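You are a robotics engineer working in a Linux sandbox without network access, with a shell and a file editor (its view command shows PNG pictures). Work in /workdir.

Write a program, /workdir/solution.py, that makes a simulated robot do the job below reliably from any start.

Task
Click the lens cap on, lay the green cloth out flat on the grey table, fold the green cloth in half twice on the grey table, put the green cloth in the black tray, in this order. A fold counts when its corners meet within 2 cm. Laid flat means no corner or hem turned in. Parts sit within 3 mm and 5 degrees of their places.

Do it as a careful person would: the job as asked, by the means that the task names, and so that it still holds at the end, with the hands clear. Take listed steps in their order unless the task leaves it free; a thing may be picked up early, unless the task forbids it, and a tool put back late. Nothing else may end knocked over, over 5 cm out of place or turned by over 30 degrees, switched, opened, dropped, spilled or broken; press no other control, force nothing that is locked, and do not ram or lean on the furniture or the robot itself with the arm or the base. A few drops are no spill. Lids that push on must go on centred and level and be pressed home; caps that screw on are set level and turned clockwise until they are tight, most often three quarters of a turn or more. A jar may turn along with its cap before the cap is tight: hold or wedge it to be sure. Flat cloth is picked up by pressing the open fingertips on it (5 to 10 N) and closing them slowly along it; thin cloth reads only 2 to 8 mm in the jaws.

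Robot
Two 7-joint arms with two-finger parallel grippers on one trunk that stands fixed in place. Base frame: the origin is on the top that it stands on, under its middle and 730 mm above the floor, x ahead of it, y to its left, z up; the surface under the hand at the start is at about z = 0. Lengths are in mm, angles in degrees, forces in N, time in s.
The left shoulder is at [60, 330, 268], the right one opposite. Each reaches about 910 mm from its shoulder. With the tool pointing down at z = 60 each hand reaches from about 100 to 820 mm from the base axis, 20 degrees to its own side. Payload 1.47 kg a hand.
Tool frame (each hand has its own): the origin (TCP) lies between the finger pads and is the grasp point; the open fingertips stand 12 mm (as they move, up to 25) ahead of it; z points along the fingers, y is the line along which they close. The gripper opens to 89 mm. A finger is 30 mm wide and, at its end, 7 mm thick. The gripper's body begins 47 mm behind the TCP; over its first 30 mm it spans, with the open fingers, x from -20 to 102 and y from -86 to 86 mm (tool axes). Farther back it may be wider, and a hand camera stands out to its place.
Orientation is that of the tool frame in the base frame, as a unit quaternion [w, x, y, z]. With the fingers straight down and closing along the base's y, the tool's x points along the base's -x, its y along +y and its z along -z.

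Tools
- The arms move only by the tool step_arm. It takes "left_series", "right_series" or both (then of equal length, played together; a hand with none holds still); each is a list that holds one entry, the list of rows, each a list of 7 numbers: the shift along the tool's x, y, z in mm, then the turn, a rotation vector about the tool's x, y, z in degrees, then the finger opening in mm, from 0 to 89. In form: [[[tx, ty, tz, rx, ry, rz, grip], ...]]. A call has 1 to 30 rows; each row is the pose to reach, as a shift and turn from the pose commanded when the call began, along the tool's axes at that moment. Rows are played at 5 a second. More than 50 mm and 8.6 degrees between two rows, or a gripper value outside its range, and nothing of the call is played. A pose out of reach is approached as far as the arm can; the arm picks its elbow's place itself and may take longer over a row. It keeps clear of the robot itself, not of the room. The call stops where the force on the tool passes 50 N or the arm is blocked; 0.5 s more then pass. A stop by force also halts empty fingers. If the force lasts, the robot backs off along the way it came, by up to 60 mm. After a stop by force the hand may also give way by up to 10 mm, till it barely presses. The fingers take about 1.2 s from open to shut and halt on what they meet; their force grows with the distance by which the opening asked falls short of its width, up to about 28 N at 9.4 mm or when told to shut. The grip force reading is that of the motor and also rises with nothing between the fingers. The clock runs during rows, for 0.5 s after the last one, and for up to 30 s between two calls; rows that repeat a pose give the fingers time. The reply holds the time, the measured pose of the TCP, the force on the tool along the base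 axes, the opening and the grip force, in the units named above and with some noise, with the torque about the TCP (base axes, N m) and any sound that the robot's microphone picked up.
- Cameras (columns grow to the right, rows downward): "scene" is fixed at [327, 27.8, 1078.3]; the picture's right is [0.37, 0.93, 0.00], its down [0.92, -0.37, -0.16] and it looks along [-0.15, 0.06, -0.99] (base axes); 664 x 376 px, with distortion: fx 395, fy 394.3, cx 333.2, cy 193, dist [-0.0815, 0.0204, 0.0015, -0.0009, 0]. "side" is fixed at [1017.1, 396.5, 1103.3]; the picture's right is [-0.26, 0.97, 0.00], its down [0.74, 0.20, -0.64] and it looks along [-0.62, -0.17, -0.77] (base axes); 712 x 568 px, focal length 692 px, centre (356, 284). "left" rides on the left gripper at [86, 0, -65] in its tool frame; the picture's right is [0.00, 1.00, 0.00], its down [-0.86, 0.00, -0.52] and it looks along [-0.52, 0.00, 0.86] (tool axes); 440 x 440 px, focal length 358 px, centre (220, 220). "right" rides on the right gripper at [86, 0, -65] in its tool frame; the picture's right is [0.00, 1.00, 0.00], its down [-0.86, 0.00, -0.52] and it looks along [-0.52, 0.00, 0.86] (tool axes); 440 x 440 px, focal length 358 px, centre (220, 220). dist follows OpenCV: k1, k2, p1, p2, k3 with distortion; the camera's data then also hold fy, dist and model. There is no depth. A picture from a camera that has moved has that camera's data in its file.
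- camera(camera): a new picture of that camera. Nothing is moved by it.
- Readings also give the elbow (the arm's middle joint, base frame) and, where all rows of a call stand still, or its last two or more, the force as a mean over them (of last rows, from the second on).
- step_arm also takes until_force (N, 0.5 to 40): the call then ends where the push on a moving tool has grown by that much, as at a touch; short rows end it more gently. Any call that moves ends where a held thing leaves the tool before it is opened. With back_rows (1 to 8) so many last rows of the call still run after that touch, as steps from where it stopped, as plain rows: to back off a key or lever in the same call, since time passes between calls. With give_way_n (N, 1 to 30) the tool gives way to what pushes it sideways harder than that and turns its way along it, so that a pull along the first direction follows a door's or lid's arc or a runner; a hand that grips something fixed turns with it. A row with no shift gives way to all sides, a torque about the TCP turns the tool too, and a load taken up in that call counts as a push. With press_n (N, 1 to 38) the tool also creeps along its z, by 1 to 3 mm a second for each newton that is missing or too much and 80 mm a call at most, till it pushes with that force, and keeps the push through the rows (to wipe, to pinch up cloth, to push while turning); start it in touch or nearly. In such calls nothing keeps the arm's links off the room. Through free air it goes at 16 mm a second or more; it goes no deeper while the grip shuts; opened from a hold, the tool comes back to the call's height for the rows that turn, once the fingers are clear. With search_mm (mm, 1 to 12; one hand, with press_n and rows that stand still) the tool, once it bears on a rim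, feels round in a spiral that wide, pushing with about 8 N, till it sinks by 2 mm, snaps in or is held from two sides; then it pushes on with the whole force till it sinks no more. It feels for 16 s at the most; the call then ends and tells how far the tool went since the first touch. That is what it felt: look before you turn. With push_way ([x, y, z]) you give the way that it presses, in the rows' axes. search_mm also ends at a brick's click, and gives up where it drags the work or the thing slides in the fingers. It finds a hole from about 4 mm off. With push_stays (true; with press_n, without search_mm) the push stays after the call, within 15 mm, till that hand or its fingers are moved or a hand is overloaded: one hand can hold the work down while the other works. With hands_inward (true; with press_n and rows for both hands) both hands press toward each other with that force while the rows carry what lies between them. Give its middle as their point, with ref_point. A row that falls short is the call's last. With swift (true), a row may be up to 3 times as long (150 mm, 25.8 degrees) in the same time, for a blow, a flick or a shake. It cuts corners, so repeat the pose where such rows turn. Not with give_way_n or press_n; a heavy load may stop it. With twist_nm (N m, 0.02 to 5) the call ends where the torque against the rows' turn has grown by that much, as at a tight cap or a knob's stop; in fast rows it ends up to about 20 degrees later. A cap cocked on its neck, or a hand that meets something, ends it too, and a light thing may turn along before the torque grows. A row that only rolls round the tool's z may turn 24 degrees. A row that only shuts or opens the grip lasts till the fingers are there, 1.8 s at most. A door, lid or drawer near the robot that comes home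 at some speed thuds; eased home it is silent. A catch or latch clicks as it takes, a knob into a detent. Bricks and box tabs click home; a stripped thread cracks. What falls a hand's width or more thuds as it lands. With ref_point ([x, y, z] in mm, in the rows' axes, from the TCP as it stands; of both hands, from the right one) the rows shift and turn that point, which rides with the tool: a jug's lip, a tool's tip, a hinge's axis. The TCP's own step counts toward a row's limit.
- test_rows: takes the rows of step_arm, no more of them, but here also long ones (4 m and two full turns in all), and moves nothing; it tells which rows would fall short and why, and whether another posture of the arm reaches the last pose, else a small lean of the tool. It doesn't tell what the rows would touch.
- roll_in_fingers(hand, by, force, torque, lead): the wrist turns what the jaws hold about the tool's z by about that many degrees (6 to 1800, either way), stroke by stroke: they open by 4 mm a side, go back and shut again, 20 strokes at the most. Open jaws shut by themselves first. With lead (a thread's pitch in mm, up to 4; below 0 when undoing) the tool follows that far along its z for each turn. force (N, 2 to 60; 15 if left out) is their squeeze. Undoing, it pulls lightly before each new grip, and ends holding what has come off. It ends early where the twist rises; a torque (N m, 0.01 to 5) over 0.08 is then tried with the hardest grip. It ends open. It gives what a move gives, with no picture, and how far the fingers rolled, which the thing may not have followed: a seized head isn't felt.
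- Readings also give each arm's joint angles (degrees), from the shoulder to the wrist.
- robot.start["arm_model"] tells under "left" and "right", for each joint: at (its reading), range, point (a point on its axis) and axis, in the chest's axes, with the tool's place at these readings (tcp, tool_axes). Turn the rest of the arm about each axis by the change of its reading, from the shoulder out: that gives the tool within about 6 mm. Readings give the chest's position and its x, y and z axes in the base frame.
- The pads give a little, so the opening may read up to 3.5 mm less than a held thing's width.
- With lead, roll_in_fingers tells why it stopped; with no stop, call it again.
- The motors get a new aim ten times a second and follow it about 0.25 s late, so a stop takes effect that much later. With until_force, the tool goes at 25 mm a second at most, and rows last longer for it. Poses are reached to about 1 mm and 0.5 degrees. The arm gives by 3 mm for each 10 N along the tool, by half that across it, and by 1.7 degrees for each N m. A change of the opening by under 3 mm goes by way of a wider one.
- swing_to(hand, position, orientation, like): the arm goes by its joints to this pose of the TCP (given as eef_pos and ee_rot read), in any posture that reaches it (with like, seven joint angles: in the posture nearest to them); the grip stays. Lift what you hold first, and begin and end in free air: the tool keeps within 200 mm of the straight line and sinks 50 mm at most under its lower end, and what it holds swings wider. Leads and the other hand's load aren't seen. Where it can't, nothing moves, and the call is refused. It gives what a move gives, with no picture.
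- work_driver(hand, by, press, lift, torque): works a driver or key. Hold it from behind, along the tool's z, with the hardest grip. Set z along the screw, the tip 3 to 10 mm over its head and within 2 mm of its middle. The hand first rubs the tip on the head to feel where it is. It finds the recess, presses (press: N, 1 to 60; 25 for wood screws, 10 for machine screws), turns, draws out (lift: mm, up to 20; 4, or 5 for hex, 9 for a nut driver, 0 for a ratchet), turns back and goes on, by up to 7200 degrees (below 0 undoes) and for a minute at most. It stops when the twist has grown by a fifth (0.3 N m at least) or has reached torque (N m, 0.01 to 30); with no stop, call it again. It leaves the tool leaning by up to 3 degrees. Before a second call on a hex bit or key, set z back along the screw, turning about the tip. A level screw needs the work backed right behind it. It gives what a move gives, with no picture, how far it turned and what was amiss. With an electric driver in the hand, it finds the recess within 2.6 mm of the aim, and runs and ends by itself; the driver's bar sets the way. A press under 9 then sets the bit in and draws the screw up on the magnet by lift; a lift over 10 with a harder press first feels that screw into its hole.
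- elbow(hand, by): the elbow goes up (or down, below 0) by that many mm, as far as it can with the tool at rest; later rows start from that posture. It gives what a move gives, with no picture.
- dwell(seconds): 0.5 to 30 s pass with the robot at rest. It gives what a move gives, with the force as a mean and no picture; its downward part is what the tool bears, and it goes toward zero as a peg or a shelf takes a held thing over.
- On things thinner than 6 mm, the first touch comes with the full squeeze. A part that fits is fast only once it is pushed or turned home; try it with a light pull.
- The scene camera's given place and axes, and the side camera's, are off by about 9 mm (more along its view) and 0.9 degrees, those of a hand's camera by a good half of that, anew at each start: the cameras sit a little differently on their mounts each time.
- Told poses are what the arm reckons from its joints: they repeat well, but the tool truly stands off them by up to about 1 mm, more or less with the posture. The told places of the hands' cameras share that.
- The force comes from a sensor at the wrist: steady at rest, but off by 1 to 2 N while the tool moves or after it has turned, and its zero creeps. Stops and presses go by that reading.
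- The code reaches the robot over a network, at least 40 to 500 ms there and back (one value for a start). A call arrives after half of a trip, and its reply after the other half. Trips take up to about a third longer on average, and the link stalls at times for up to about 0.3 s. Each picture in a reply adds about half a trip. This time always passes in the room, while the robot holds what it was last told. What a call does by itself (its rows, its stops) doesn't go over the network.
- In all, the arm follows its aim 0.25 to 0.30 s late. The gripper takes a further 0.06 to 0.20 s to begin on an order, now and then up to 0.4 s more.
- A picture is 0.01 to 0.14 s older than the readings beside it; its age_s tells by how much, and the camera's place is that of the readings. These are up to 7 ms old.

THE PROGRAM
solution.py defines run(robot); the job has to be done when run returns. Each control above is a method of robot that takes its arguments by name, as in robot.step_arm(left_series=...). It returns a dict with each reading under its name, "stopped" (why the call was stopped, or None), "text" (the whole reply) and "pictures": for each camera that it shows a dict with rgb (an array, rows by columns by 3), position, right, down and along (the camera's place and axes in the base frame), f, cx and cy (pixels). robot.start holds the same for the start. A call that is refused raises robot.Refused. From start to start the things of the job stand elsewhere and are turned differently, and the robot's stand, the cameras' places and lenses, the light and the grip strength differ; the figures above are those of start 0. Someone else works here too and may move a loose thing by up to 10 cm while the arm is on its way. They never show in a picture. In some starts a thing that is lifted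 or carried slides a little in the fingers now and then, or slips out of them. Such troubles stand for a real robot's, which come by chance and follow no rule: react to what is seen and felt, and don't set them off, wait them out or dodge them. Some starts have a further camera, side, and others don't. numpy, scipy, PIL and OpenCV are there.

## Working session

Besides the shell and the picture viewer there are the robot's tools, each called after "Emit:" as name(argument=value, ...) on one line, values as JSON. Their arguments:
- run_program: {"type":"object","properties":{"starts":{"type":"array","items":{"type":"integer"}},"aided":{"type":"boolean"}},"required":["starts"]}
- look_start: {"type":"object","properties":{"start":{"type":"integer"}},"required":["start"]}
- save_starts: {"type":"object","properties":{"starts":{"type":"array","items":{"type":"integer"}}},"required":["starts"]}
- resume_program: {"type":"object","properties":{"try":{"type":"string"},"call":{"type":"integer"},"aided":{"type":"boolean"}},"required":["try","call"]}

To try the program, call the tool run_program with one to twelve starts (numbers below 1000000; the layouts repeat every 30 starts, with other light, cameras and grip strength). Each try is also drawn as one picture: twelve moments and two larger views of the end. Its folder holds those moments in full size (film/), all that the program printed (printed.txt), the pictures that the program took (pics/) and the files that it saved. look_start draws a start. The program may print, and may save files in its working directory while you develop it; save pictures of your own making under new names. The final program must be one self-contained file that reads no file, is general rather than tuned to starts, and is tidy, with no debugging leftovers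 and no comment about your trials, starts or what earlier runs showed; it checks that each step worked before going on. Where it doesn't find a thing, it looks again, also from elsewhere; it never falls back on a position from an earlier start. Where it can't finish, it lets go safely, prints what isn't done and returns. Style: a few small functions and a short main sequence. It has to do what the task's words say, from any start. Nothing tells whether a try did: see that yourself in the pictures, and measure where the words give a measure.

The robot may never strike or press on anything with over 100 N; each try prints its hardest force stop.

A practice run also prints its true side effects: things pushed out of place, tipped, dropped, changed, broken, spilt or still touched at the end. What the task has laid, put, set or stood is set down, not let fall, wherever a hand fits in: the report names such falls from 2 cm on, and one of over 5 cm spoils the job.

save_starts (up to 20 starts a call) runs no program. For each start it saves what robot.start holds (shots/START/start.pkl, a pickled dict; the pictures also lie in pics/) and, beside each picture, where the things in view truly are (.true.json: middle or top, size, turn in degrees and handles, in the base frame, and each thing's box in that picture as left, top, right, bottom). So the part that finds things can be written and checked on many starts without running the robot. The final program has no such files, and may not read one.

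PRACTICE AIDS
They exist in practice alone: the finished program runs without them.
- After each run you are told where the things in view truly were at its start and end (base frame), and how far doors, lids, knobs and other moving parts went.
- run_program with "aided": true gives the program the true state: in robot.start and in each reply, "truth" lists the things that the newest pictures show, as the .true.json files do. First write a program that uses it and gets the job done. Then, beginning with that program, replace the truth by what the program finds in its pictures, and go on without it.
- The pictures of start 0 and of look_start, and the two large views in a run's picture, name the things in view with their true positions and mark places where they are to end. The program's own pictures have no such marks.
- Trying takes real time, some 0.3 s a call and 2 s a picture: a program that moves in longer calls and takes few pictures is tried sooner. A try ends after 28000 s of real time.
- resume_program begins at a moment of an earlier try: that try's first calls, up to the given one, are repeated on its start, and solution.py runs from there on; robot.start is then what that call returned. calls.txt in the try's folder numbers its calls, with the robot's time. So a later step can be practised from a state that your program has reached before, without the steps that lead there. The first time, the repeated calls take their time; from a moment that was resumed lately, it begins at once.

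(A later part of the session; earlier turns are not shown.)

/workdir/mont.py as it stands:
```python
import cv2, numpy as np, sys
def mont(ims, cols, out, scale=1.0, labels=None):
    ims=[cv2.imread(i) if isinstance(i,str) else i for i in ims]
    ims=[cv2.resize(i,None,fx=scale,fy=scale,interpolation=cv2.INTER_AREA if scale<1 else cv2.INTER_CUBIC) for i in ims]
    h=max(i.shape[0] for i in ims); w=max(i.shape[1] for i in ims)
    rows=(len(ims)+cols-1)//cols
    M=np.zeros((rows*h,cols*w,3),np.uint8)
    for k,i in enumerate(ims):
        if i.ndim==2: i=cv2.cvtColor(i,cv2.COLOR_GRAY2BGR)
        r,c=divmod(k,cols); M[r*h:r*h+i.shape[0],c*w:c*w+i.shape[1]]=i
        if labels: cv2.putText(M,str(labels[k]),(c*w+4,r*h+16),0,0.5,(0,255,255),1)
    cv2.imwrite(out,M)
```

```bash
cd /workdir; cat src/f_main.py src/dev.py; cat lg.py md.py mt.py pk.py rs.sh ed.py; ls runs | tail -30
```

```text
# ---------------------------------------------------------------- the job

def persist(tries, step, rig, *arguments, recover=None):
    """Do a step, and after a setback do it again."""
    for remaining in range(tries - 1, -1, -1):
        try:
            return step(rig, *arguments)
        except Setback as setback:
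            if not remaining:
                raise
            print("Trying again:", setback)
            if recover:
                recover(rig, *arguments)


def fold_and_put_away(rig, room):
    put_in_tray(rig, room, fold_twice(rig, room, spread_cloth(rig, room)))


def let_go(rig):
    """Lower what the hands hold until it rests, open them and lift them clear."""
    for hand in filter(rig.holds, HANDS):
        rig.go(hand, Pose(at(rig.place(hand), 30)), until_force=5)
        rig.go(hand, Pose(grip=rig.gap(hand) + 25))
    rig.rise(170)


def run(robot):
    rig = Rig(robot)
    to_do = ["click the cap on", "spread the cloth, fold it and put it in the tray", "slide the tray back"]
    try:
        room = persist(3, explore, rig)
        persist(8, cap_lens, rig, room)
        to_do.pop(0)
        persist(TRIES, fold_and_put_away, rig, room, recover=set_down)
        to_do.pop(0)
        persist(3, return_tray, rig, room, recover=set_down)
    except Setback as setback:
        print(f"Gave up, as {setback}. Not done: {'; '.join(to_do)}.")
        let_go(rig)

# ======== practice wrapper
import builtins, pickle, time, traceback
def LOG(*a):
    with open('log.txt','a') as f: builtins.print('#',*a,file=f)
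def _w(s):
    with open('log.txt','a') as f: f.write(s+'\n')
print=LOG
_F=Rotation.from_euler('z',-45,degrees=True)
class Spy:
    def __init__(s,r):
        s.r=r; s.start=r.start; s.Refused=r.Refused; s.T={}; s.n=0; s.t0=time.time(); s.see(r.start); s.pic=None
        global SPY; SPY=s
    def see(s,rep):
        for x in rep.get('truth') or []: s.T[x['name']]=x
    def own(s):
        t=s.T.get('green cloth')
        return (_F.apply(t['own_corners']).round().astype(int).tolist(),t['lies_open'],t['top_z']) if t else None
    def __getattr__(s,name):
        def f(**kw):
            try: rep=getattr(s.r,name)(**kw)
            except s.r.Refused as e:
                _w(f'REFUSED {name} {e}'); raise
            s.n+=1; s.see(rep)
            opt={k:v for k,v in kw.items() if not k.endswith('series') and k not in('position','orientation','like','push_way')}
            hs=[h for h in HANDS if h+'_series' in kw or kw.get('hand')==h]
            if name=='camera':
                s.pic=rep['pictures'][kw['camera']]; _w(f"{s.n} cam {kw['camera']}")
                p=dict(s.pic); p['rgb']=cv2.imencode('.png',np.asarray(p['rgb']))[1]
                pickle.dump((p,dict(s.T),{k:v for k,v in s.last.items() if k not in('pictures','truth','text')}),open(f"p{s.n:03d}_{kw['camera']}.pkl",'wb'))
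            elif name!='test_rows':
                s.last=rep
                for h in hs: _w(f"{s.n} [{time.time()-s.t0:.0f}s t={rep['t']}] {h} {_F.apply(rep[h+'_eef_pos']).round(1).tolist()} F {_F.apply(rep[h+'_wrist_force']).round(1).tolist()} T {_F.apply(rep[h+'_ft_torque']).round(2).tolist()} gap {rep[h+'_finger_gap']} {rep[h+'_finger_force']} q {np.round(rep[h+'_joint angles']).astype(int).tolist()} E {_F.apply(rep[h+'_elbow']).round().astype(int).tolist()} {opt or ''}")
            e=[l for l in rep['text'].split('\n') if not l.startswith(('left_','right_','chest','t:','left joints allow','right joints allow','taken','stops so far','hardest press'))]
            if e: _w(f'{s.n}  >> '+' | '.join(e).replace("the force on the tool changed by as much as was asked; the commanded pose now lies on the row's line, as far along as the tool got","felt"))
            return rep
        return f
def DEBUG(cloth,hold,tag):
    o=SPY.own()
    im=np.nan_to_num(cloth.image)[...,::-1].astype(np.uint8).copy()
    P=lambda p: tuple(np.round(np.array(p[:2])-cloth.origin).astype(int).tolist())
    if hold:
        for h,p in hold.poses(0).items():
            c=(p.place+p.turn.apply([0,0,TIP]))[:2]
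            A=axes(bearing(p.turn.apply([1,0,0])))
            for k in(-hold.opening/2-3,hold.opening/2+3): cv2.line(im,P(c+(-15,k)@A),P(c+(15,k)@A),(255,0,0) if h==LEFT else (0,0,255),3)
    d=''
    if o:
        for c in o[0]: cv2.circle(im,P(c),6,(0,255,255),1)
        c=np.array(o[0],float)
        if tag.startswith(('fold','tray')): d=np.sort([length(c[i]-c[j]) for i in range(4) for j in range(i)]).round().astype(int).tolist()
    im=im[::-1][100:620].copy()
    cv2.putText(im,f'{SPY.n} {tag} {cloth.spread:.2f}',(60,im.shape[0]-12),0,1.2,(0,255,255),2)
    cv2.imwrite(f'd{SPY.n:03d}.jpg',im)
    _w(f'CLOTH {SPY.n} t={SPY.last["t"]:.0f} {tag} sp {cloth.spread:.2f} | {o} {d}')
def PEEK(rig,tag):
    if SPY.T and PEEKS:
        rig.call('camera',camera='side' if 'side' in SPY.start['pictures'] else 'scene'); c=np.array(SPY.own()[0]); _w(f'PEEK {SPY.n} {tag} {SPY.own()} max {length(c[:,None]-c).max():.0f}')
BIAS=lambda:0
def CHECK(ok,why):
    if not ok: LOG('CHECK FAILS',why)
_run=run
def run(robot):
    global VARIANT,NIP
    s=Spy(robot); s.last=robot.start; VARIANT=int(abs(robot.start['right_eef_pos'][2])*10)
    try: _run(s)
    except Exception: LOG('CRASH',traceback.format_exc())
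import sys,glob,re
run=sys.argv[1]
st=sys.argv[2].split(',') if len(sys.argv)>2 else sorted((d.split('start')[1] for d in glob.glob(f'runs/{run}_*')),key=int)
for s in st:
    print('==',s); g={}
    for l in open(f'runs/{run}_start{s}/log.txt'):
        m=re.search(r'\] (left|right) .* gap (\S+) (\S+)',l)
        if m: g[m[1][0]]=m[2]+'/'+m[3]
        if l.startswith('CLOTH'): print(' ',l[6:].strip().replace(', ',',').replace(' {}',''),*[k+v for k,v in sorted(g.items()) if float(v.split('/')[0])<20])
        elif ('>>' in l and 'taken' not in l) or 'STOP' in l or 'REFUSED' in l or l.startswith('#'): print(' ',l.strip()[:170])
import sys,glob,os
from mont import *
# md.py run scale starts [cols] : debug top views, one row per start
run=sys.argv[1]; sc=float(sys.argv[2])
st=sys.argv[3].split(',') if sys.argv[3]!='all' else sorted((d.split('start')[1] for d in glob.glob(f'runs/{run}_*')),key=int)
rows=[sorted(glob.glob(f'runs/{run}_start{s}/d*.jpg')) for s in st]
cols=int(sys.argv[4]) if len(sys.argv)>4 else max(map(len,rows))
ims=[];lab=[]
for s,fs in zip(st,rows):
    n=-(-len(fs)//cols)*cols
    for i in range(n):
        if i<len(fs):
            im=cv2.imread(fs[i]); im=cv2.resize(im,(456,312),interpolation=cv2.INTER_AREA); ims.append(im); lab.append(s)
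        else: ims.append(np.zeros((312,456,3),np.uint8)); lab.append('')
mont(ims,cols,'v/a.png',sc,lab)
import sys,glob,re
from mont import *
# mt.py run starts tags cols scale: crops of debug views with given tags round the cloth
run=sys.argv[1]; ims=[];lab=[]
half=int(sys.argv[6]) if len(sys.argv)>6 else 130
st=sys.argv[2].split(',') if sys.argv[2]!='all' else sorted((d.split('start')[1] for d in glob.glob(f'runs/{run}_*')),key=int)
for s in st:
    for n,tag in re.findall(r'CLOTH (\d+) \S+ (\S+)',open(f'runs/{run}_start{s}/log.txt').read()):
        if re.match(sys.argv[3],tag):
            im=cv2.imread(f'runs/{run}_start{s}/d{int(n):03d}.jpg'); f=im.astype(float)
            m=(f[...,1]>1.3*f[...,2]+3)&(f[...,1]>1.2*f[...,0]+3); c=np.median(np.argwhere(m),0)[::-1]
            k=220/half; M=np.array([[k,0,220-k*c[0]],[0,k,220-k*c[1]]])
            g=150/np.median(f[m][:,1])
            ims.append(np.clip(cv2.warpAffine(im,M,(440,440),flags=cv2.INTER_CUBIC)*g,0,255).astype(np.uint8)); lab.append(f'{s} {n} {tag}')
mont(ims,int(sys.argv[4]),'v/a.png',float(sys.argv[5]),lab)
# pk.py RUN starts lo hi [cols] [half]: crops of the peek pictures round the cloth
from tl import *
import json
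run=sys.argv[1]; ims=[];lab=[]
half=int(sys.argv[6]) if len(sys.argv)>6 else 90
for s in sys.argv[2].split(','):
    t=open(f'runs/{run}_start{s}/log.txt').read()
    ms=re.findall(r'PEEK (\d+) (\S+)',t)[int(sys.argv[3]):int(sys.argv[4]) or None]
    for n,tag in ms:
        f=glob.glob(f'runs/{run}_start{s}/p{int(n):03d}_*.pkl')[0]
        p,T,S=load(f); v=View(p,F,np.zeros(6)); c=v.project(F.apply(T['green cloth']['centre']))
        k=220/half*692/p['f']
        M=np.array([[k,0,220-k*c[0]],[0,k,220-k*c[1]]]); ims.append(cv2.warpAffine(p['rgb'][...,::-1].copy(),M,(440,440),flags=cv2.INTER_CUBIC)); lab.append(f'{s} {n} {tag}')
mont(ims,int(sys.argv[5]) if len(sys.argv)>5 else 4,'v/a.png',float(sys.argv[7]) if len(sys.argv)>7 else 0.9,lab)
#!/usr/bin/env bash
# rs.sh RUN_startN ex/file.py : practice build for a resume; the file defines trial(rig, room)
bash mk.sh "$3"
python3 - "$1" "$2" <<'P'
import sys,re
t=open(f'runs/{sys.argv[1]}/log.txt').read()
err=[float(v) for v in re.search(r'# mount \[([^\]]*)\]',t)[1].split()][:6]
yaw,edge,end=map(float,re.search(r'# table (\S+) (\S+) (\S+)',t).groups())
open('solution.py','a').write(f'''
def _run(robot):
    rig=Rig(robot); rig.use_frame({yaw}); rig.camera_error=np.array({err})
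    LOG('mount',rig.camera_error); LOG('table',{yaw},{edge},{end})
    rig.grip={{h:(SHUT if rig.gap(h)<12 else rig.grip[h]) for h in HANDS}}
    try: rig.call('camera',camera='side'); SPY.start['pictures']={{'side':0}}
    except Setback: pass
    rig.call('camera',camera='scene')
    T=SPY.T; tray=T.get('black tray') or T['cloth tray']
    room=Room({edge},{end},at(rig.frame.apply(tray.get('centre') or tray['top']),tray['yaw']-{yaw}))
    room.tray_home=np.array([440.,-150,0]); room.lens=rig.frame.apply((T.get('camera lens') or dict(centre=[192,286,30]))['centre'])
    trial(rig,room)
'''+open(sys.argv[2]).read())
P
python3 -c "import solution"
import re
def sub(f,a,b,n=1):
    s=open(f).read(); assert s.count(a)>=1,(f,a); assert n!=1 or s.count(a)==1,('many',a); open(f,'w').write(s.replace(a,b))
def fn(f,name,new):
    """replace a top-level def/class (or method, if name starts with spaces)"""
    s=open(f).read(); ind=len(name)-len(name.lstrip()); p=' '*ind
    m=re.search(rf'^{p}(def|class) {name.strip()}\b.*?(?=^ {{0,{ind}}}\S|\Z)',s,re.S|re.M); assert m,name
    old=m.group(0); tail=old[len(old.rstrip('\n')):]
    open(f,'w').write(s[:m.start()]+(new.strip('\n')+tail if new else '')+s[m.end():])
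024_start25
024_start3
024_start4
024_start5
024_start6
024_start7
025_start10
025_start12
025_start15
025_start2
025_start20
025_start21
025_start23
025_start26
025_start3
025_start7
025_start8
025_start9
026_start30
026_start31
026_start32
026_start33
026_start34
026_start35
026_start36
026_start37
026_start38
026_start39
026_start40
026_start41
```

```bash
cd /workdir; python3 lg.py 026 | grep -vE "# (lens|centre|tray \[|mount|table|capped)|in reach|snap" | sed -E 's/\| \(\[\[.*\]\],/| /' | cut -c1-150
```

```text
== 30
  58 t=84 corner sp 0.27 | 0.26,65.0)
  72 t=118 tips 0.00 353 sp 0.39 | 0.38,35.0)
  80  >> stopped in row 2 (right hand): felt
  # span 269 326 gaps 2.4 2.8
  87 t=153 tips 2.11 295 sp 0.59 | 0.59,20.0)
  95  >> stopped in row 1 (right hand): felt
  # span 219 230 gaps 3.2 2.4
  102 t=188 hem 2.87 308 sp 0.85 | 0.83,30.0)
  # gaps 8.0 1.6 Fy 1.0 0.0
  # rect [310, 311, 312, 316] 7 6
  125 t=237 slide sp 1.01 | 0.99,14.0)
  # rect [296, 312, 313, 318] 7 6
  136 t=258 hem 3.43 309 sp 0.99 | 0.97,14.0)
  # gaps 2.0 1.6 Fy 0.0 0.0
  # rect [312, 312, 314, 316] 6 5
  159 t=308 flat sp 1.02 | 1.0,9.0)
  # edge [[-161.0, 24.5], [151.2, 22.7]] 0.3
  168 t=325 fold-edge sp 1.00 | 0.98,8.0) [302,312,314,315,432,448]
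  # edge [[-157.0, -0.1], [155.2, -1.4]] 0.2
  # gaps 0.0 1.6 Fy 0.0 0.0
  # fold [496.4 -32.6] -0.8 -0.2 313 312 [  4.9 267.7]
  # Gave up, as the cloth is not in the fingers. Not done: spread the cloth, fold it and put it in the tray; slide the tray back.
== 31
  52 t=74 corner sp 0.29 | 0.27,58.0)
  66 t=106 corner sp 0.29 | 0.28,48.0)
  80 t=140 tips 1.35 228 sp 0.39 | 0.38,37.0)
  88  >> stopped in row 1 (left hand): felt
  # span 172 190 gaps 2.5 3.1
  95 t=173 tips 1.20 261 sp 0.63 | 0.61,35.0)
  103  >> stopped in row 1 (left hand): felt
  # span 189 242 gaps 3.1 2.5
  # rect [299, 308, 309, 315] 6 7
  112 t=207 hem 3.35 312 sp 0.98 | 0.96,15.0)
  # gaps 3.6 2.0 Fy -1.0 1.0
  133 t=251 hem 3.13 308 sp 0.89 | 0.88,13.0)
  # gaps 2.0 1.7 Fy -1.0 1.0
  # rect [311, 313, 315, 316] 6 5
  156 t=303 flat sp 1.02 | 1.0,7.0)
  # edge [[-173.0, 46.4], [140.8, 22.9]] 4.3
  165 t=319 fold-edge sp 1.01 | 1.0,6.0) [312,313,314,317,438,450]
  # edge [[-157.7, 1.0], [157.0, -0.4]] 0.3
  # gaps 2.5 2.0 Fy -2.0 1.0
  # fold [456.2 -30. ] 0.0 -0.3 312 315 [  1.9 268.9]
  # gaps 2.5 1.7
  177 t=344 fold1 sp 0.51 | 0.51,20.0) [6,22,304,308,313,317]
  # rect [155, 157, 314, 316] 4 2
  # edge [[-116.3, 318.0], [-117.6, 161.1]] 90.5
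  186 t=366 fold-edge sp 0.51 | 0.51,20.0) [6,22,304,307,313,316]
  # edge [[-80.0, -0.4], [76.9, 0.1]] -0.2
  # gaps 2.5 2.5 Fy 0.0 0.0
  # fold [412.9 -29.4] 1.0 0.2 154 157 [ -4.2 269.1]
  # gaps 2.8 2.5
  198 t=391 fold2 sp 0.25 | 0.26,21.0) [9,10,11,13,16,19]
  # rect [154, 155, 156, 159] 3 2
  # edge [[-65.2, 326.3], [-62.4, 170.8]] 89.0
  205 t=405 fold-edge sp 0.25 | 0.26,17.0) [8,10,15,15,18,20]
  # edge [[-79.5, -3.8], [75.9, 1.6]] -2.0
  212 t=414 fold-edge sp 0.25 | 0.26,17.0) [8,9,14,15,17,20]
  # edge [[-79.0, -3.4], [76.5, 2.0]] -2.0
  # gaps 4.8 5.3 Fy -2.0 0.0
  # gaps 4.5 5.3
  229 t=446 tray sp 0.26 | 0.25,33.0) [11,13,14,15,17,18]
  # rect [138, 162, 166, 166] 8 6
  # CHECK FAILS the cloth doesn't lie neatly in the tray
== 32
  54 t=86 corner sp 0.26 | 0.25,63.0)
  68 t=118 tips 0.81 253 sp 0.37 | 0.37,43.0)
  # Trying again: the cloth is not in the fingers
  81 t=140 tips 0.00 381 sp 0.33 | 0.34,35.0)
  # Trying again: the cloth is not in the fingers
  # Trying again: the fingers missed the tray's wall
  # Trying again: the fingers missed the tray's wall
  # Gave up, as the fingers missed the tray's wall. Not done: spread the cloth, fold it and put it in the tray; slide the tray back.
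== 33
  58 t=87 corner sp 0.23 | 0.22,62.0)
  72 t=125 tips 0.00 333 sp 0.34 | 0.34,42.0)
  80  >> stopped in row 2 (left hand): felt
  # span 254 342 gaps 2.4 2.4
  87 t=160 tips 0.94 299 sp 0.61 | 0.6,25.0)
  95  >> stopped in row 1 (right hand): felt
  # span 229 242 gaps 2.4 2.4
  102 t=196 hem 3.00 313 sp 0.85 | 0.83,20.0)
  # gaps 3.2 2.0 Fy -1.0 -1.0
  123 t=247 comb 2.89 306 sp 0.90 | 0.87,20.0)
  135 t=272 hem 2.55 299 sp 0.91 | 0.88,24.0)
  # gaps 2.4 1.6 Fy -1.0 -1.0
  # rect [314, 314, 314, 316] 19 14
  158 t=320 iron sp 1.02 | 0.99,11.0)
  # rect [314, 315, 316, 316] 11 8
  169 t=338 hem 3.24 308 sp 1.02 | 1.0,8.0)
  # gaps 3.6 2.0 Fy 1.0 -1.0
  # rect [311, 315, 316, 317] 12 8
  192 t=388 iron sp 1.02 | 0.99,15.0)
  # rect [313, 314, 316, 317] 3 3
  210 t=424 flat sp 1.02 | 1.0,15.0)
  # edge [[-139.0, 28.9], [177.5, 51.3]] -4.0
  219 t=440 fold-edge sp 1.01 | 0.98,15.0) [307,309,309,315,435,442]
  # edge [[-159.5, 1.2], [157.9, -1.7]] 0.5
  # gaps 2.0 1.6 Fy 1.0 -1.0
  # fold [459.6 -33. ] -0.0 -0.5 312 317 [  5.3 268.3]
  # gaps 2.0 1.6
  231 t=467 fold1 sp 0.52 | 0.51,16.0) [8,24,288,296,311,319]
  # rect [155, 157, 319, 321] 11 10
  # CHECK FAILS the first fold is not even
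  # edge [[-118.6, 315.3], [-116.5, 160.3]] 89.2
  240 t=490 fold-edge sp 0.52 | 0.51,16.0) [9,22,288,297,309,318]
  # edge [[-79.2, 1.8], [75.8, -0.1]] 0.7
  # gaps 2.4 2.8 Fy 0.0 0.0
  # fold [417. -27.] 0.4 -0.7 159 155 [ -0.4 275.4]
  # gaps 2.4 2.4
  252 t=515 fold2 sp 0.26 | 0.25,23.0) [9,15,15,17,21,27]
  # rect [156, 157, 157, 159] 6 5
  # edge [[-64.7, 335.5], [-60.9, 179.1]] 88.6
  259 t=528 fold-edge sp 0.25 | 0.26,24.0) [11,15,17,19,21,26]
  # edge [[-78.0, -0.1], [78.4, -3.3]] 1.1
  # gaps 10.4 4.0 Fy -1.0 1.0
  # gaps 10.4 3.6
  276 t=564 tray sp 0.27 | 0.26,25.0) [12,17,19,23,24,26]
  # rect [158, 163, 163, 163] 5 5
== 34
  58 t=100 tips 0.00 262 sp 0.21 | 0.2,68.0)
  66  >> stopped in row 1 (left hand): felt
  # span 181 236 gaps 2.7 3.3
  73 t=138 tips 1.57 283 sp 0.46 | 0.46,40.0)
  81  >> stopped in row 1 (left hand): felt
  # span 208 215 gaps 2.7 2.4
  88 t=177 hem 2.62 309 sp 0.76 | 0.75,31.0)
  # gaps 3.6 0.0 Fy 3.0 -0.0
  # Trying again: the cloth is not in the fingers
  108 t=230 tips 1.50 297 sp 0.56 | 0.55,45.0)
  116  >> stopped in row 1 (right hand): felt
  # span 212 258 gaps 2.4 2.4
  123 t=271 tips 0.86 226 sp 0.46 | 0.44,31.0)
  131  >> stopped in row 1 (left hand): felt
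  # span 163 163 gaps 3.3 2.4
  138 t=308 corner sp 0.47 | 0.46,36.0)
  152 t=346 tips 0.93 238 sp 0.26 | 0.27,48.0)
  160  >> stopped in row 1 (left hand): felt
  # span 183 225 gaps 3.3 2.7
  167 t=385 tips 1.13 214 sp 0.54 | 0.53,32.0)
  175  >> stopped in row 2 (left hand): felt
  # span 161 261 gaps 2.4 7.5
  184 t=428 last sp 0.82 | 0.81,36.0)
  # Gave up, as the cloth won't lie flat. Not done: spread the cloth, fold it and put it in the tray; slide the tray back.
== 35
  # Trying again: the cap is not in the fingers
  # Trying again: the fingers missed the tray's wall
  81 t=139 corner sp 0.25 | 0.26,62.0)
  95 t=178 tips 0.00 328 sp 0.32 | 0.34,37.0)
  103  >> stopped in row 2 (right hand): felt
  # span 271 374 gaps 2.0 2.4
  110 t=214 tips 0.00 431 sp 0.48 | 0.49,20.0)
  118  >> stopped in row 1 (left hand): felt
  # span 319 354 gaps 2.4 1.6
  125 t=251 tips 0.00 393 sp 0.46 | 0.48,23.0)
  133  >> stopped in row 1 (right hand): felt
  # span 313 357 gaps 2.0 2.0
  140 t=292 tips 1.64 309 sp 0.51 | 0.52,25.0)
  148  >> stopped in row 2 (right hand): felt
  # span 225 289 gaps 2.4 2.4
  155 t=330 corner sp 0.42 | 0.43,22.0)
  169 t=364 tips 0.00 311 sp 0.27 | 0.28,36.0)
  177  >> stopped in row 1 (left hand): felt
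  # span 227 268 gaps 2.0 2.0
  184 t=405 tips 0.00 300 sp 0.36 | 0.37,26.0)
  192  >> stopped in row 1 (left hand): felt
  # span 224 247 gaps 2.8 2.4
  201 t=449 last sp 0.43 | 0.43,42.0)
  # Gave up, as the cloth won't lie flat. Not done: spread the cloth, fold it and put it in the tray; slide the tray back.
== 36
  54 t=80 corner sp 0.22 | 0.22,67.0)
  68 t=115 corner sp 0.23 | 0.23,45.0)
  82 t=152 tips 0.00 325 sp 0.39 | 0.4,26.0)
  90  >> stopped in row 2 (right hand): felt
  # span 252 331 gaps 2.1 2.1
  97 t=188 tips 2.20 308 sp 0.57 | 0.56,35.0)
  105  >> stopped in row 1 (left hand): felt
  # span 231 242 gaps 2.4 2.8
  112 t=223 hem 2.31 307 sp 0.83 | 0.82,23.0)
  # gaps 2.4 2.8 Fy 1.0 1.0
  133 t=272 hem 2.95 307 sp 0.88 | 0.87,14.0)
  # gaps 2.4 2.1 Fy 1.0 1.0
  # rect [310, 312, 312, 313] 5 6
  156 t=326 flat sp 1.00 | 0.99,15.0)
  # edge [[-129.9, 32.6], [181.8, 54.7]] -4.0
  165 t=344 fold-edge sp 0.98 | 0.99,14.0) [299,311,315,317,436,442]
  # edge [[-157.1, 0.2], [155.4, -1.7]] 0.4
  # gaps 2.4 1.8 Fy 2.0 1.0
  # fold [451.3 -31.9] -0.5 -0.4 311 312 [ -3. 265.]
  # gaps 2.4 1.8
  177 t=371 fold1 sp 0.50 | 0.49,19.0) [7,22,304,308,313,318]
  # rect [152, 153, 311, 320] 7 5
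  # edge [[-119.9, 311.3], [-125.6, 158.0]] 92.1
  186 t=393 fold-edge sp 0.50 | 0.5,18.0) [7,22,303,307,312,317]
  # edge [[-77.6, -1.0], [75.7, -1.7]] 0.2
  # gaps 2.4 2.4 Fy 1.0 1.0
  # fold [405.8 -29.8] 2.7 -0.2 151 153 [-12.4 266.5]
  # gaps 2.4 2.4
  198 t=420 fold2 sp 0.25 | 0.26,21.0) [9,10,16,17,25,29]
  # rect [151, 157, 158, 158] 8 6
  # edge [[-74.8, 331.0], [-72.3, 173.8]] 89.1
  205 t=434 fold-edge sp 0.25 | 0.26,21.0) [9,10,17,18,26,31]
  # edge [[-77.6, -1.6], [79.6, -1.7]] 0.0
  # gaps 7.7 3.5 Fy -2.0 2.0
  # gaps 7.3 3.5
  222 t=469 tray sp 0.27 | 0.25,23.0) [15,16,19,20,25,32]
  # rect [159, 161, 163, 164] 11 10
== 37
  56 t=81 tips 1.41 243 sp 0.26 | 0.25,58.0)
  64  >> stopped in row 1 (right hand): felt
  # span 175 226 gaps 2.0 3.1
  71 t=117 tips 1.60 289 sp 0.43 | 0.43,45.0)
  # Trying again: the cloth is not in the fingers
  84 t=141 tips 1.32 246 sp 0.40 | 0.4,44.0)
  92  >> stopped in row 1 (left hand): felt
  # span 168 176 gaps 2.7 2.4
  99 t=175 tips 1.20 230 sp 0.65 | 0.64,33.0)
  107  >> stopped in row 1 (left hand): felt
  # span 161 166 gaps 2.4 2.4
  114 t=209 hem 1.81 289 sp 0.73 | 0.71,40.0)
  # gaps 3.7 1.7 Fy -12.0 -0.0
  124  >> stopped in row 3 (left hand): the held thing left the tool; the commanded pose is now the measured one
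  # Trying again: the cloth is not in the fingers
  131 t=242 tips 1.55 252 sp 0.66 | 0.67,40.0)
  139  >> stopped in row 1 (left hand): felt
  # span 162 214 gaps 2.4 2.4
  146 t=278 tips 1.89 260 sp 0.85 | 0.83,25.0)
  154  >> stopped in row 1 (left hand): felt
  # span 185 193 gaps 6.1 2.4
  161 t=312 tips 2.14 265 sp 0.72 | 0.7,38.0)
  169  >> stopped in row 1 (left hand): felt
  # span 191 203 gaps 2.7 2.4
  176 t=345 hem 2.04 301 sp 0.74 | 0.72,24.0)
  # gaps 2.4 3.7 Fy 1.0 0.0
  197 t=391 hem 2.85 308 sp 0.85 | 0.83,16.0)
  # gaps 1.7 1.7 Fy 1.0 0.0
  # rect [309, 313, 313, 314] 5 4
  220 t=443 flat sp 1.01 | 0.99,10.0)
  # edge [[-149.2, 29.6], [163.4, 39.7]] -1.8
  229 t=460 fold-edge sp 0.99 | 0.98,8.0) [308,310,312,317,437,445]
  # edge [[-157.5, -1.1], [155.3, -0.3]] -0.1
  # gaps 8.8 1.7 Fy -5.0 -0.0
  # fold [455.7 -33.1] -0.0 0.1 310 313 [  0.9 266. ]
  # gaps 7.5 1.7
  241 t=486 fold1 sp 0.51 | 0.5,18.0) [4,14,308,309,311,312]
  # rect [155, 156, 311, 317] 4 4
  # edge [[-119.1, 311.9], [-117.9, 156.1]] 89.6
  250 t=506 fold-edge sp 0.50 | 0.51,17.0) [4,14,308,308,312,313]
  # edge [[-79.1, 3.0], [76.7, 1.1]] 0.7
  # gaps 2.4 2.4 Fy -0.0 -1.0
  # fold [415.8 -29.4] 1.6 -0.7 155 156 [ -2.9 272.4]
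  # gaps 2.4 2.7
  262 t=531 fold2 sp 0.25 | 0.26,16.0) [4,6,8,8,10,10]
  # rect [154, 156, 157, 159] 3 3
  # edge [[-64.5, 330.6], [-58.8, 174.6]] 87.9
  269 t=545 fold-edge sp 0.25 | 0.25,15.0) [6,8,9,13,16,18]
  # edge [[-75.2, -0.3], [80.9, -0.8]] 0.2
  # gaps 7.5 6.1 Fy 1.0 -1.0
  # gaps 6.8 5.4
  286 t=578 tray sp 0.26 | 0.25,31.0) [9,10,20,22,22,22]
  # rect [156, 159, 159, 162] 7 6
== 38
  24  >> stopped in row 1 (left hand): felt
  # Trying again: the fingers met something
  73 t=93 corner sp 0.23 | 0.22,62.0)
  87 t=127 tips 0.00 272 sp 0.27 | 0.28,55.0)
  # Trying again: the cloth is not in the fingers
  100 t=147 tips 0.00 279 sp 0.29 | 0.29,53.0)
  # Trying again: the cloth is not in the fingers
  113 t=169 tips 0.00 268 sp 0.29 | 0.29,56.0)
  # Trying again: the cloth is not in the fingers
  130 t=205 corner sp 0.34 | 0.34,35.0)
  144 t=234 tips 0.00 341 sp 0.39 | 0.39,47.0)
  # Trying again: the cloth is not in the fingers
  157 t=254 tips 0.74 266 sp 0.39 | 0.39,47.0)
  165  >> stopped in row 1 (right hand): felt
  # span 192 203 gaps 6.5 2.9
  172 t=286 tips 0.86 233 sp 0.44 | 0.44,36.0)
  178  >> stopped in row 3 (left hand): the held thing left the tool; the commanded pose is now the measured one
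  # Trying again: the cloth is not in the fingers
  185 t=308 corner sp 0.42 | 0.43,41.0)
  199 t=336 tips 0.00 382 sp 0.31 | 0.33,51.0)
  207  >> stopped in row 2 (right hand): felt
  # span 271 319 gaps 3.2 2.2
  214 t=371 tips 1.60 302 sp 0.51 | 0.52,21.0)
  222  >> stopped in row 1 (left hand): felt
  # span 220 229 gaps 2.5 2.9
  229 t=403 tips 1.21 297 sp 0.69 | 0.69,27.0)
  237  >> stopped in row 1 (right hand): felt
  # span 223 243 gaps 2.2 2.5
  246 t=436 last sp 0.73 | 0.72,20.0)
  # Gave up, as the cloth won't lie flat. Not done: spread the cloth, fold it and put it in the tray; slide the tray back.
== 39
  56 t=86 corner sp 0.22 | 0.21,66.0)
  70 t=124 tips 0.00 268 sp 0.28 | 0.28,41.0)
  78  >> stopped in row 2 (left hand): felt
  # span 185 260 gaps 3.2 2.9
  85 t=159 corner sp 0.25 | 0.25,35.0)
  99 t=190 tips 0.00 347 sp 0.27 | 0.28,39.0)
  # Trying again: the cloth is not in the fingers
  112 t=215 tips 0.00 330 sp 0.26 | 0.28,39.0)
  120  >> stopped in row 2 (left hand): felt
  # span 232 361 gaps 4.1 1.7
  127 t=252 tips 1.73 298 sp 0.44 | 0.45,25.0)
  135  >> stopped in row 1 (left hand): felt
  # span 224 230 gaps 4.1 2.9
  142 t=288 tips 0.83 299 sp 0.38 | 0.39,22.0)
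  150  >> stopped in row 2 (left hand): felt
  # span 252 340 gaps 1.7 2.0
  157 t=326 tips 0.00 381 sp 0.32 | 0.33,34.0)
  165  >> stopped in row 2 (left hand): felt
  # span 299 387 gaps 2.0 2.3
  181 t=373 corner sp 0.39 | 0.4,30.0)
  # Trying again: the cloth is not in the fingers
  193 t=394 corner sp 0.44 | 0.45,25.0)
  209 t=427 last sp 0.53 | 0.52,32.0)
  # Gave up, as the cloth won't lie flat. Not done: spread the cloth, fold it and put it in the tray; slide the tray back.
== 40
  56 t=98 corner sp 0.27 | 0.26,65.0)
  # Trying again: the cloth is not in the fingers
  68 t=127 corner sp 0.28 | 0.27,62.0)
  82 t=161 tips 0.87 304 sp 0.39 | 0.39,37.0)
  90  >> stopped in row 2 (left hand): felt
  # span 234 306 gaps 3.2 3.2
  97 t=200 tips 1.28 279 sp 0.47 | 0.47,31.0)
  105  >> stopped in row 1 (right hand): felt
  # span 207 252 gaps 2.4 2.4
  114  >> right hand out of reach, approached as far as the arm can: row 1 (row 1: the arm would meet the robot's body; short by 23.0 mm and 0.0 degre
  # Trying again: the fingers don't get down to the tray's wall
  120 t=254 hem 2.08 306 sp 0.68 | 0.67,25.0)
  # gaps 2.4 0.0 Fy 1.0 0.0
  # Trying again: the cloth is not in the fingers
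  140 t=305 tips 0.86 209 sp 0.35 | 0.34,36.0)
  148  >> stopped in row 1 (left hand): felt
  # span 160 189 gaps 2.4 2.4
  157  >> right hand out of reach, approached as far as the arm can: row 1 (row 1: the arm would meet the robot's body; short by 25.0 mm and 0.0 degre
  # Trying again: the fingers don't get down to the tray's wall
  163 t=361 hem 2.80 308 sp 0.83 | 0.81,39.0)
  # gaps 2.9 2.9 Fy -0.0 0.0
  186  >> right hand out of reach, approached as far as the arm can: row 1 (row 1: the arm would meet the robot's body; short by 22.0 mm and 0.0 degre
  # Trying again: the fingers don't get down to the tray's wall
  194 t=430 last sp 0.88 | 0.86,16.0)
  # Gave up, as the cloth won't lie flat. Not done: spread the cloth, fold it and put it in the tray; slide the tray back.
== 41
  56 t=88 corner sp 0.23 | 0.23,68.0)
  70 t=123 corner sp 0.23 | 0.22,49.0)
  84 t=155 tips 0.00 324 sp 0.33 | 0.34,30.0)
  90  >> stopped in row 2 (left hand): the held thing left the tool; the commanded pose is now the measured one
  # Trying again: the cloth is not in the fingers
  97 t=179 tips 0.71 308 sp 0.33 | 0.34,29.0)
  105  >> stopped in row 2 (left hand): felt
  # span 233 349 gaps 2.8 2.1
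  112 t=214 tips 1.35 240 sp 0.34 | 0.35,25.0)
  120  >> stopped in row 1 (left hand): felt
  # span 187 211 gaps 2.3 4.4
  127 t=250 hem 2.61 309 sp 0.82 | 0.79,27.0)
  # gaps 2.1 2.1 Fy -8.0 0.0
  # rect [309, 310, 312, 316] 4 3
  150 t=301 flat sp 1.01 | 0.99,11.0)
  # edge [[-156.6, 26.2], [152.8, 24.1]] 0.4
  159 t=317 fold-edge sp 1.00 | 0.98,11.0) [311,311,312,315,438,446]
  # edge [[-154.8, 0.9], [154.5, -0.7]] 0.3
  # gaps 2.1 2.1 Fy -0.0 0.0
  # fold [458.2 -33.4] 0.4 -0.3 312 309 [  2.2 268.2]
  # gaps 2.1 2.1
  171 t=344 fold1 sp 0.51 | 0.5,16.0) [5,25,302,304,314,316]
  # rect [154, 155, 314, 319] 9 9
  # edge [[-119.8, 317.9], [-122.0, 163.9]] 90.8
  180 t=365 fold-edge sp 0.50 | 0.49,15.0) [6,26,300,303,312,315]
  # edge [[-81.3, -1.1], [72.7, -3.4]] 0.8
  # gaps 2.3 2.8 Fy -0.0 1.0
  # fold [422.3 -33.7] 1.5 -0.8 156 154 [  6.5 265.6]
  # gaps 2.8 2.3
  192 t=392 fold2 sp 0.27 | 0.28,23.0) [5,17,19,25,32,37]
  # rect [154, 156, 164, 176] 21 18
  # CHECK FAILS the second fold is not even
  # edge [[-72.2, 311.2], [-36.5, 161.8]] 76.6
  199 t=407 fold-edge sp 0.26 | 0.27,23.0) [6,18,19,21,31,34]
  # edge [[-80.6, 0.1], [72.9, -6.9]] 2.6
  206 t=419 fold-edge sp 0.26 | 0.27,23.0) [7,18,19,21,30,34]
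  # edge [[-75.0, 0.2], [78.7, 1.0]] -0.3
  # gaps 5.5 3.9 Fy 1.0 1.0
  # gaps 4.8 3.9
  223 t=455 tray sp 0.28 | 0.27,27.0) [6,13,13,23,29,33]
  # rect [158, 159, 173, 177] 29 24
  # CHECK FAILS the cloth doesn't lie neatly in the tray
```

```bash
cd /workdir; python3 md.py 026 0.42 30,32,34,35,38,39,40 10
```

```text
(no output)
```

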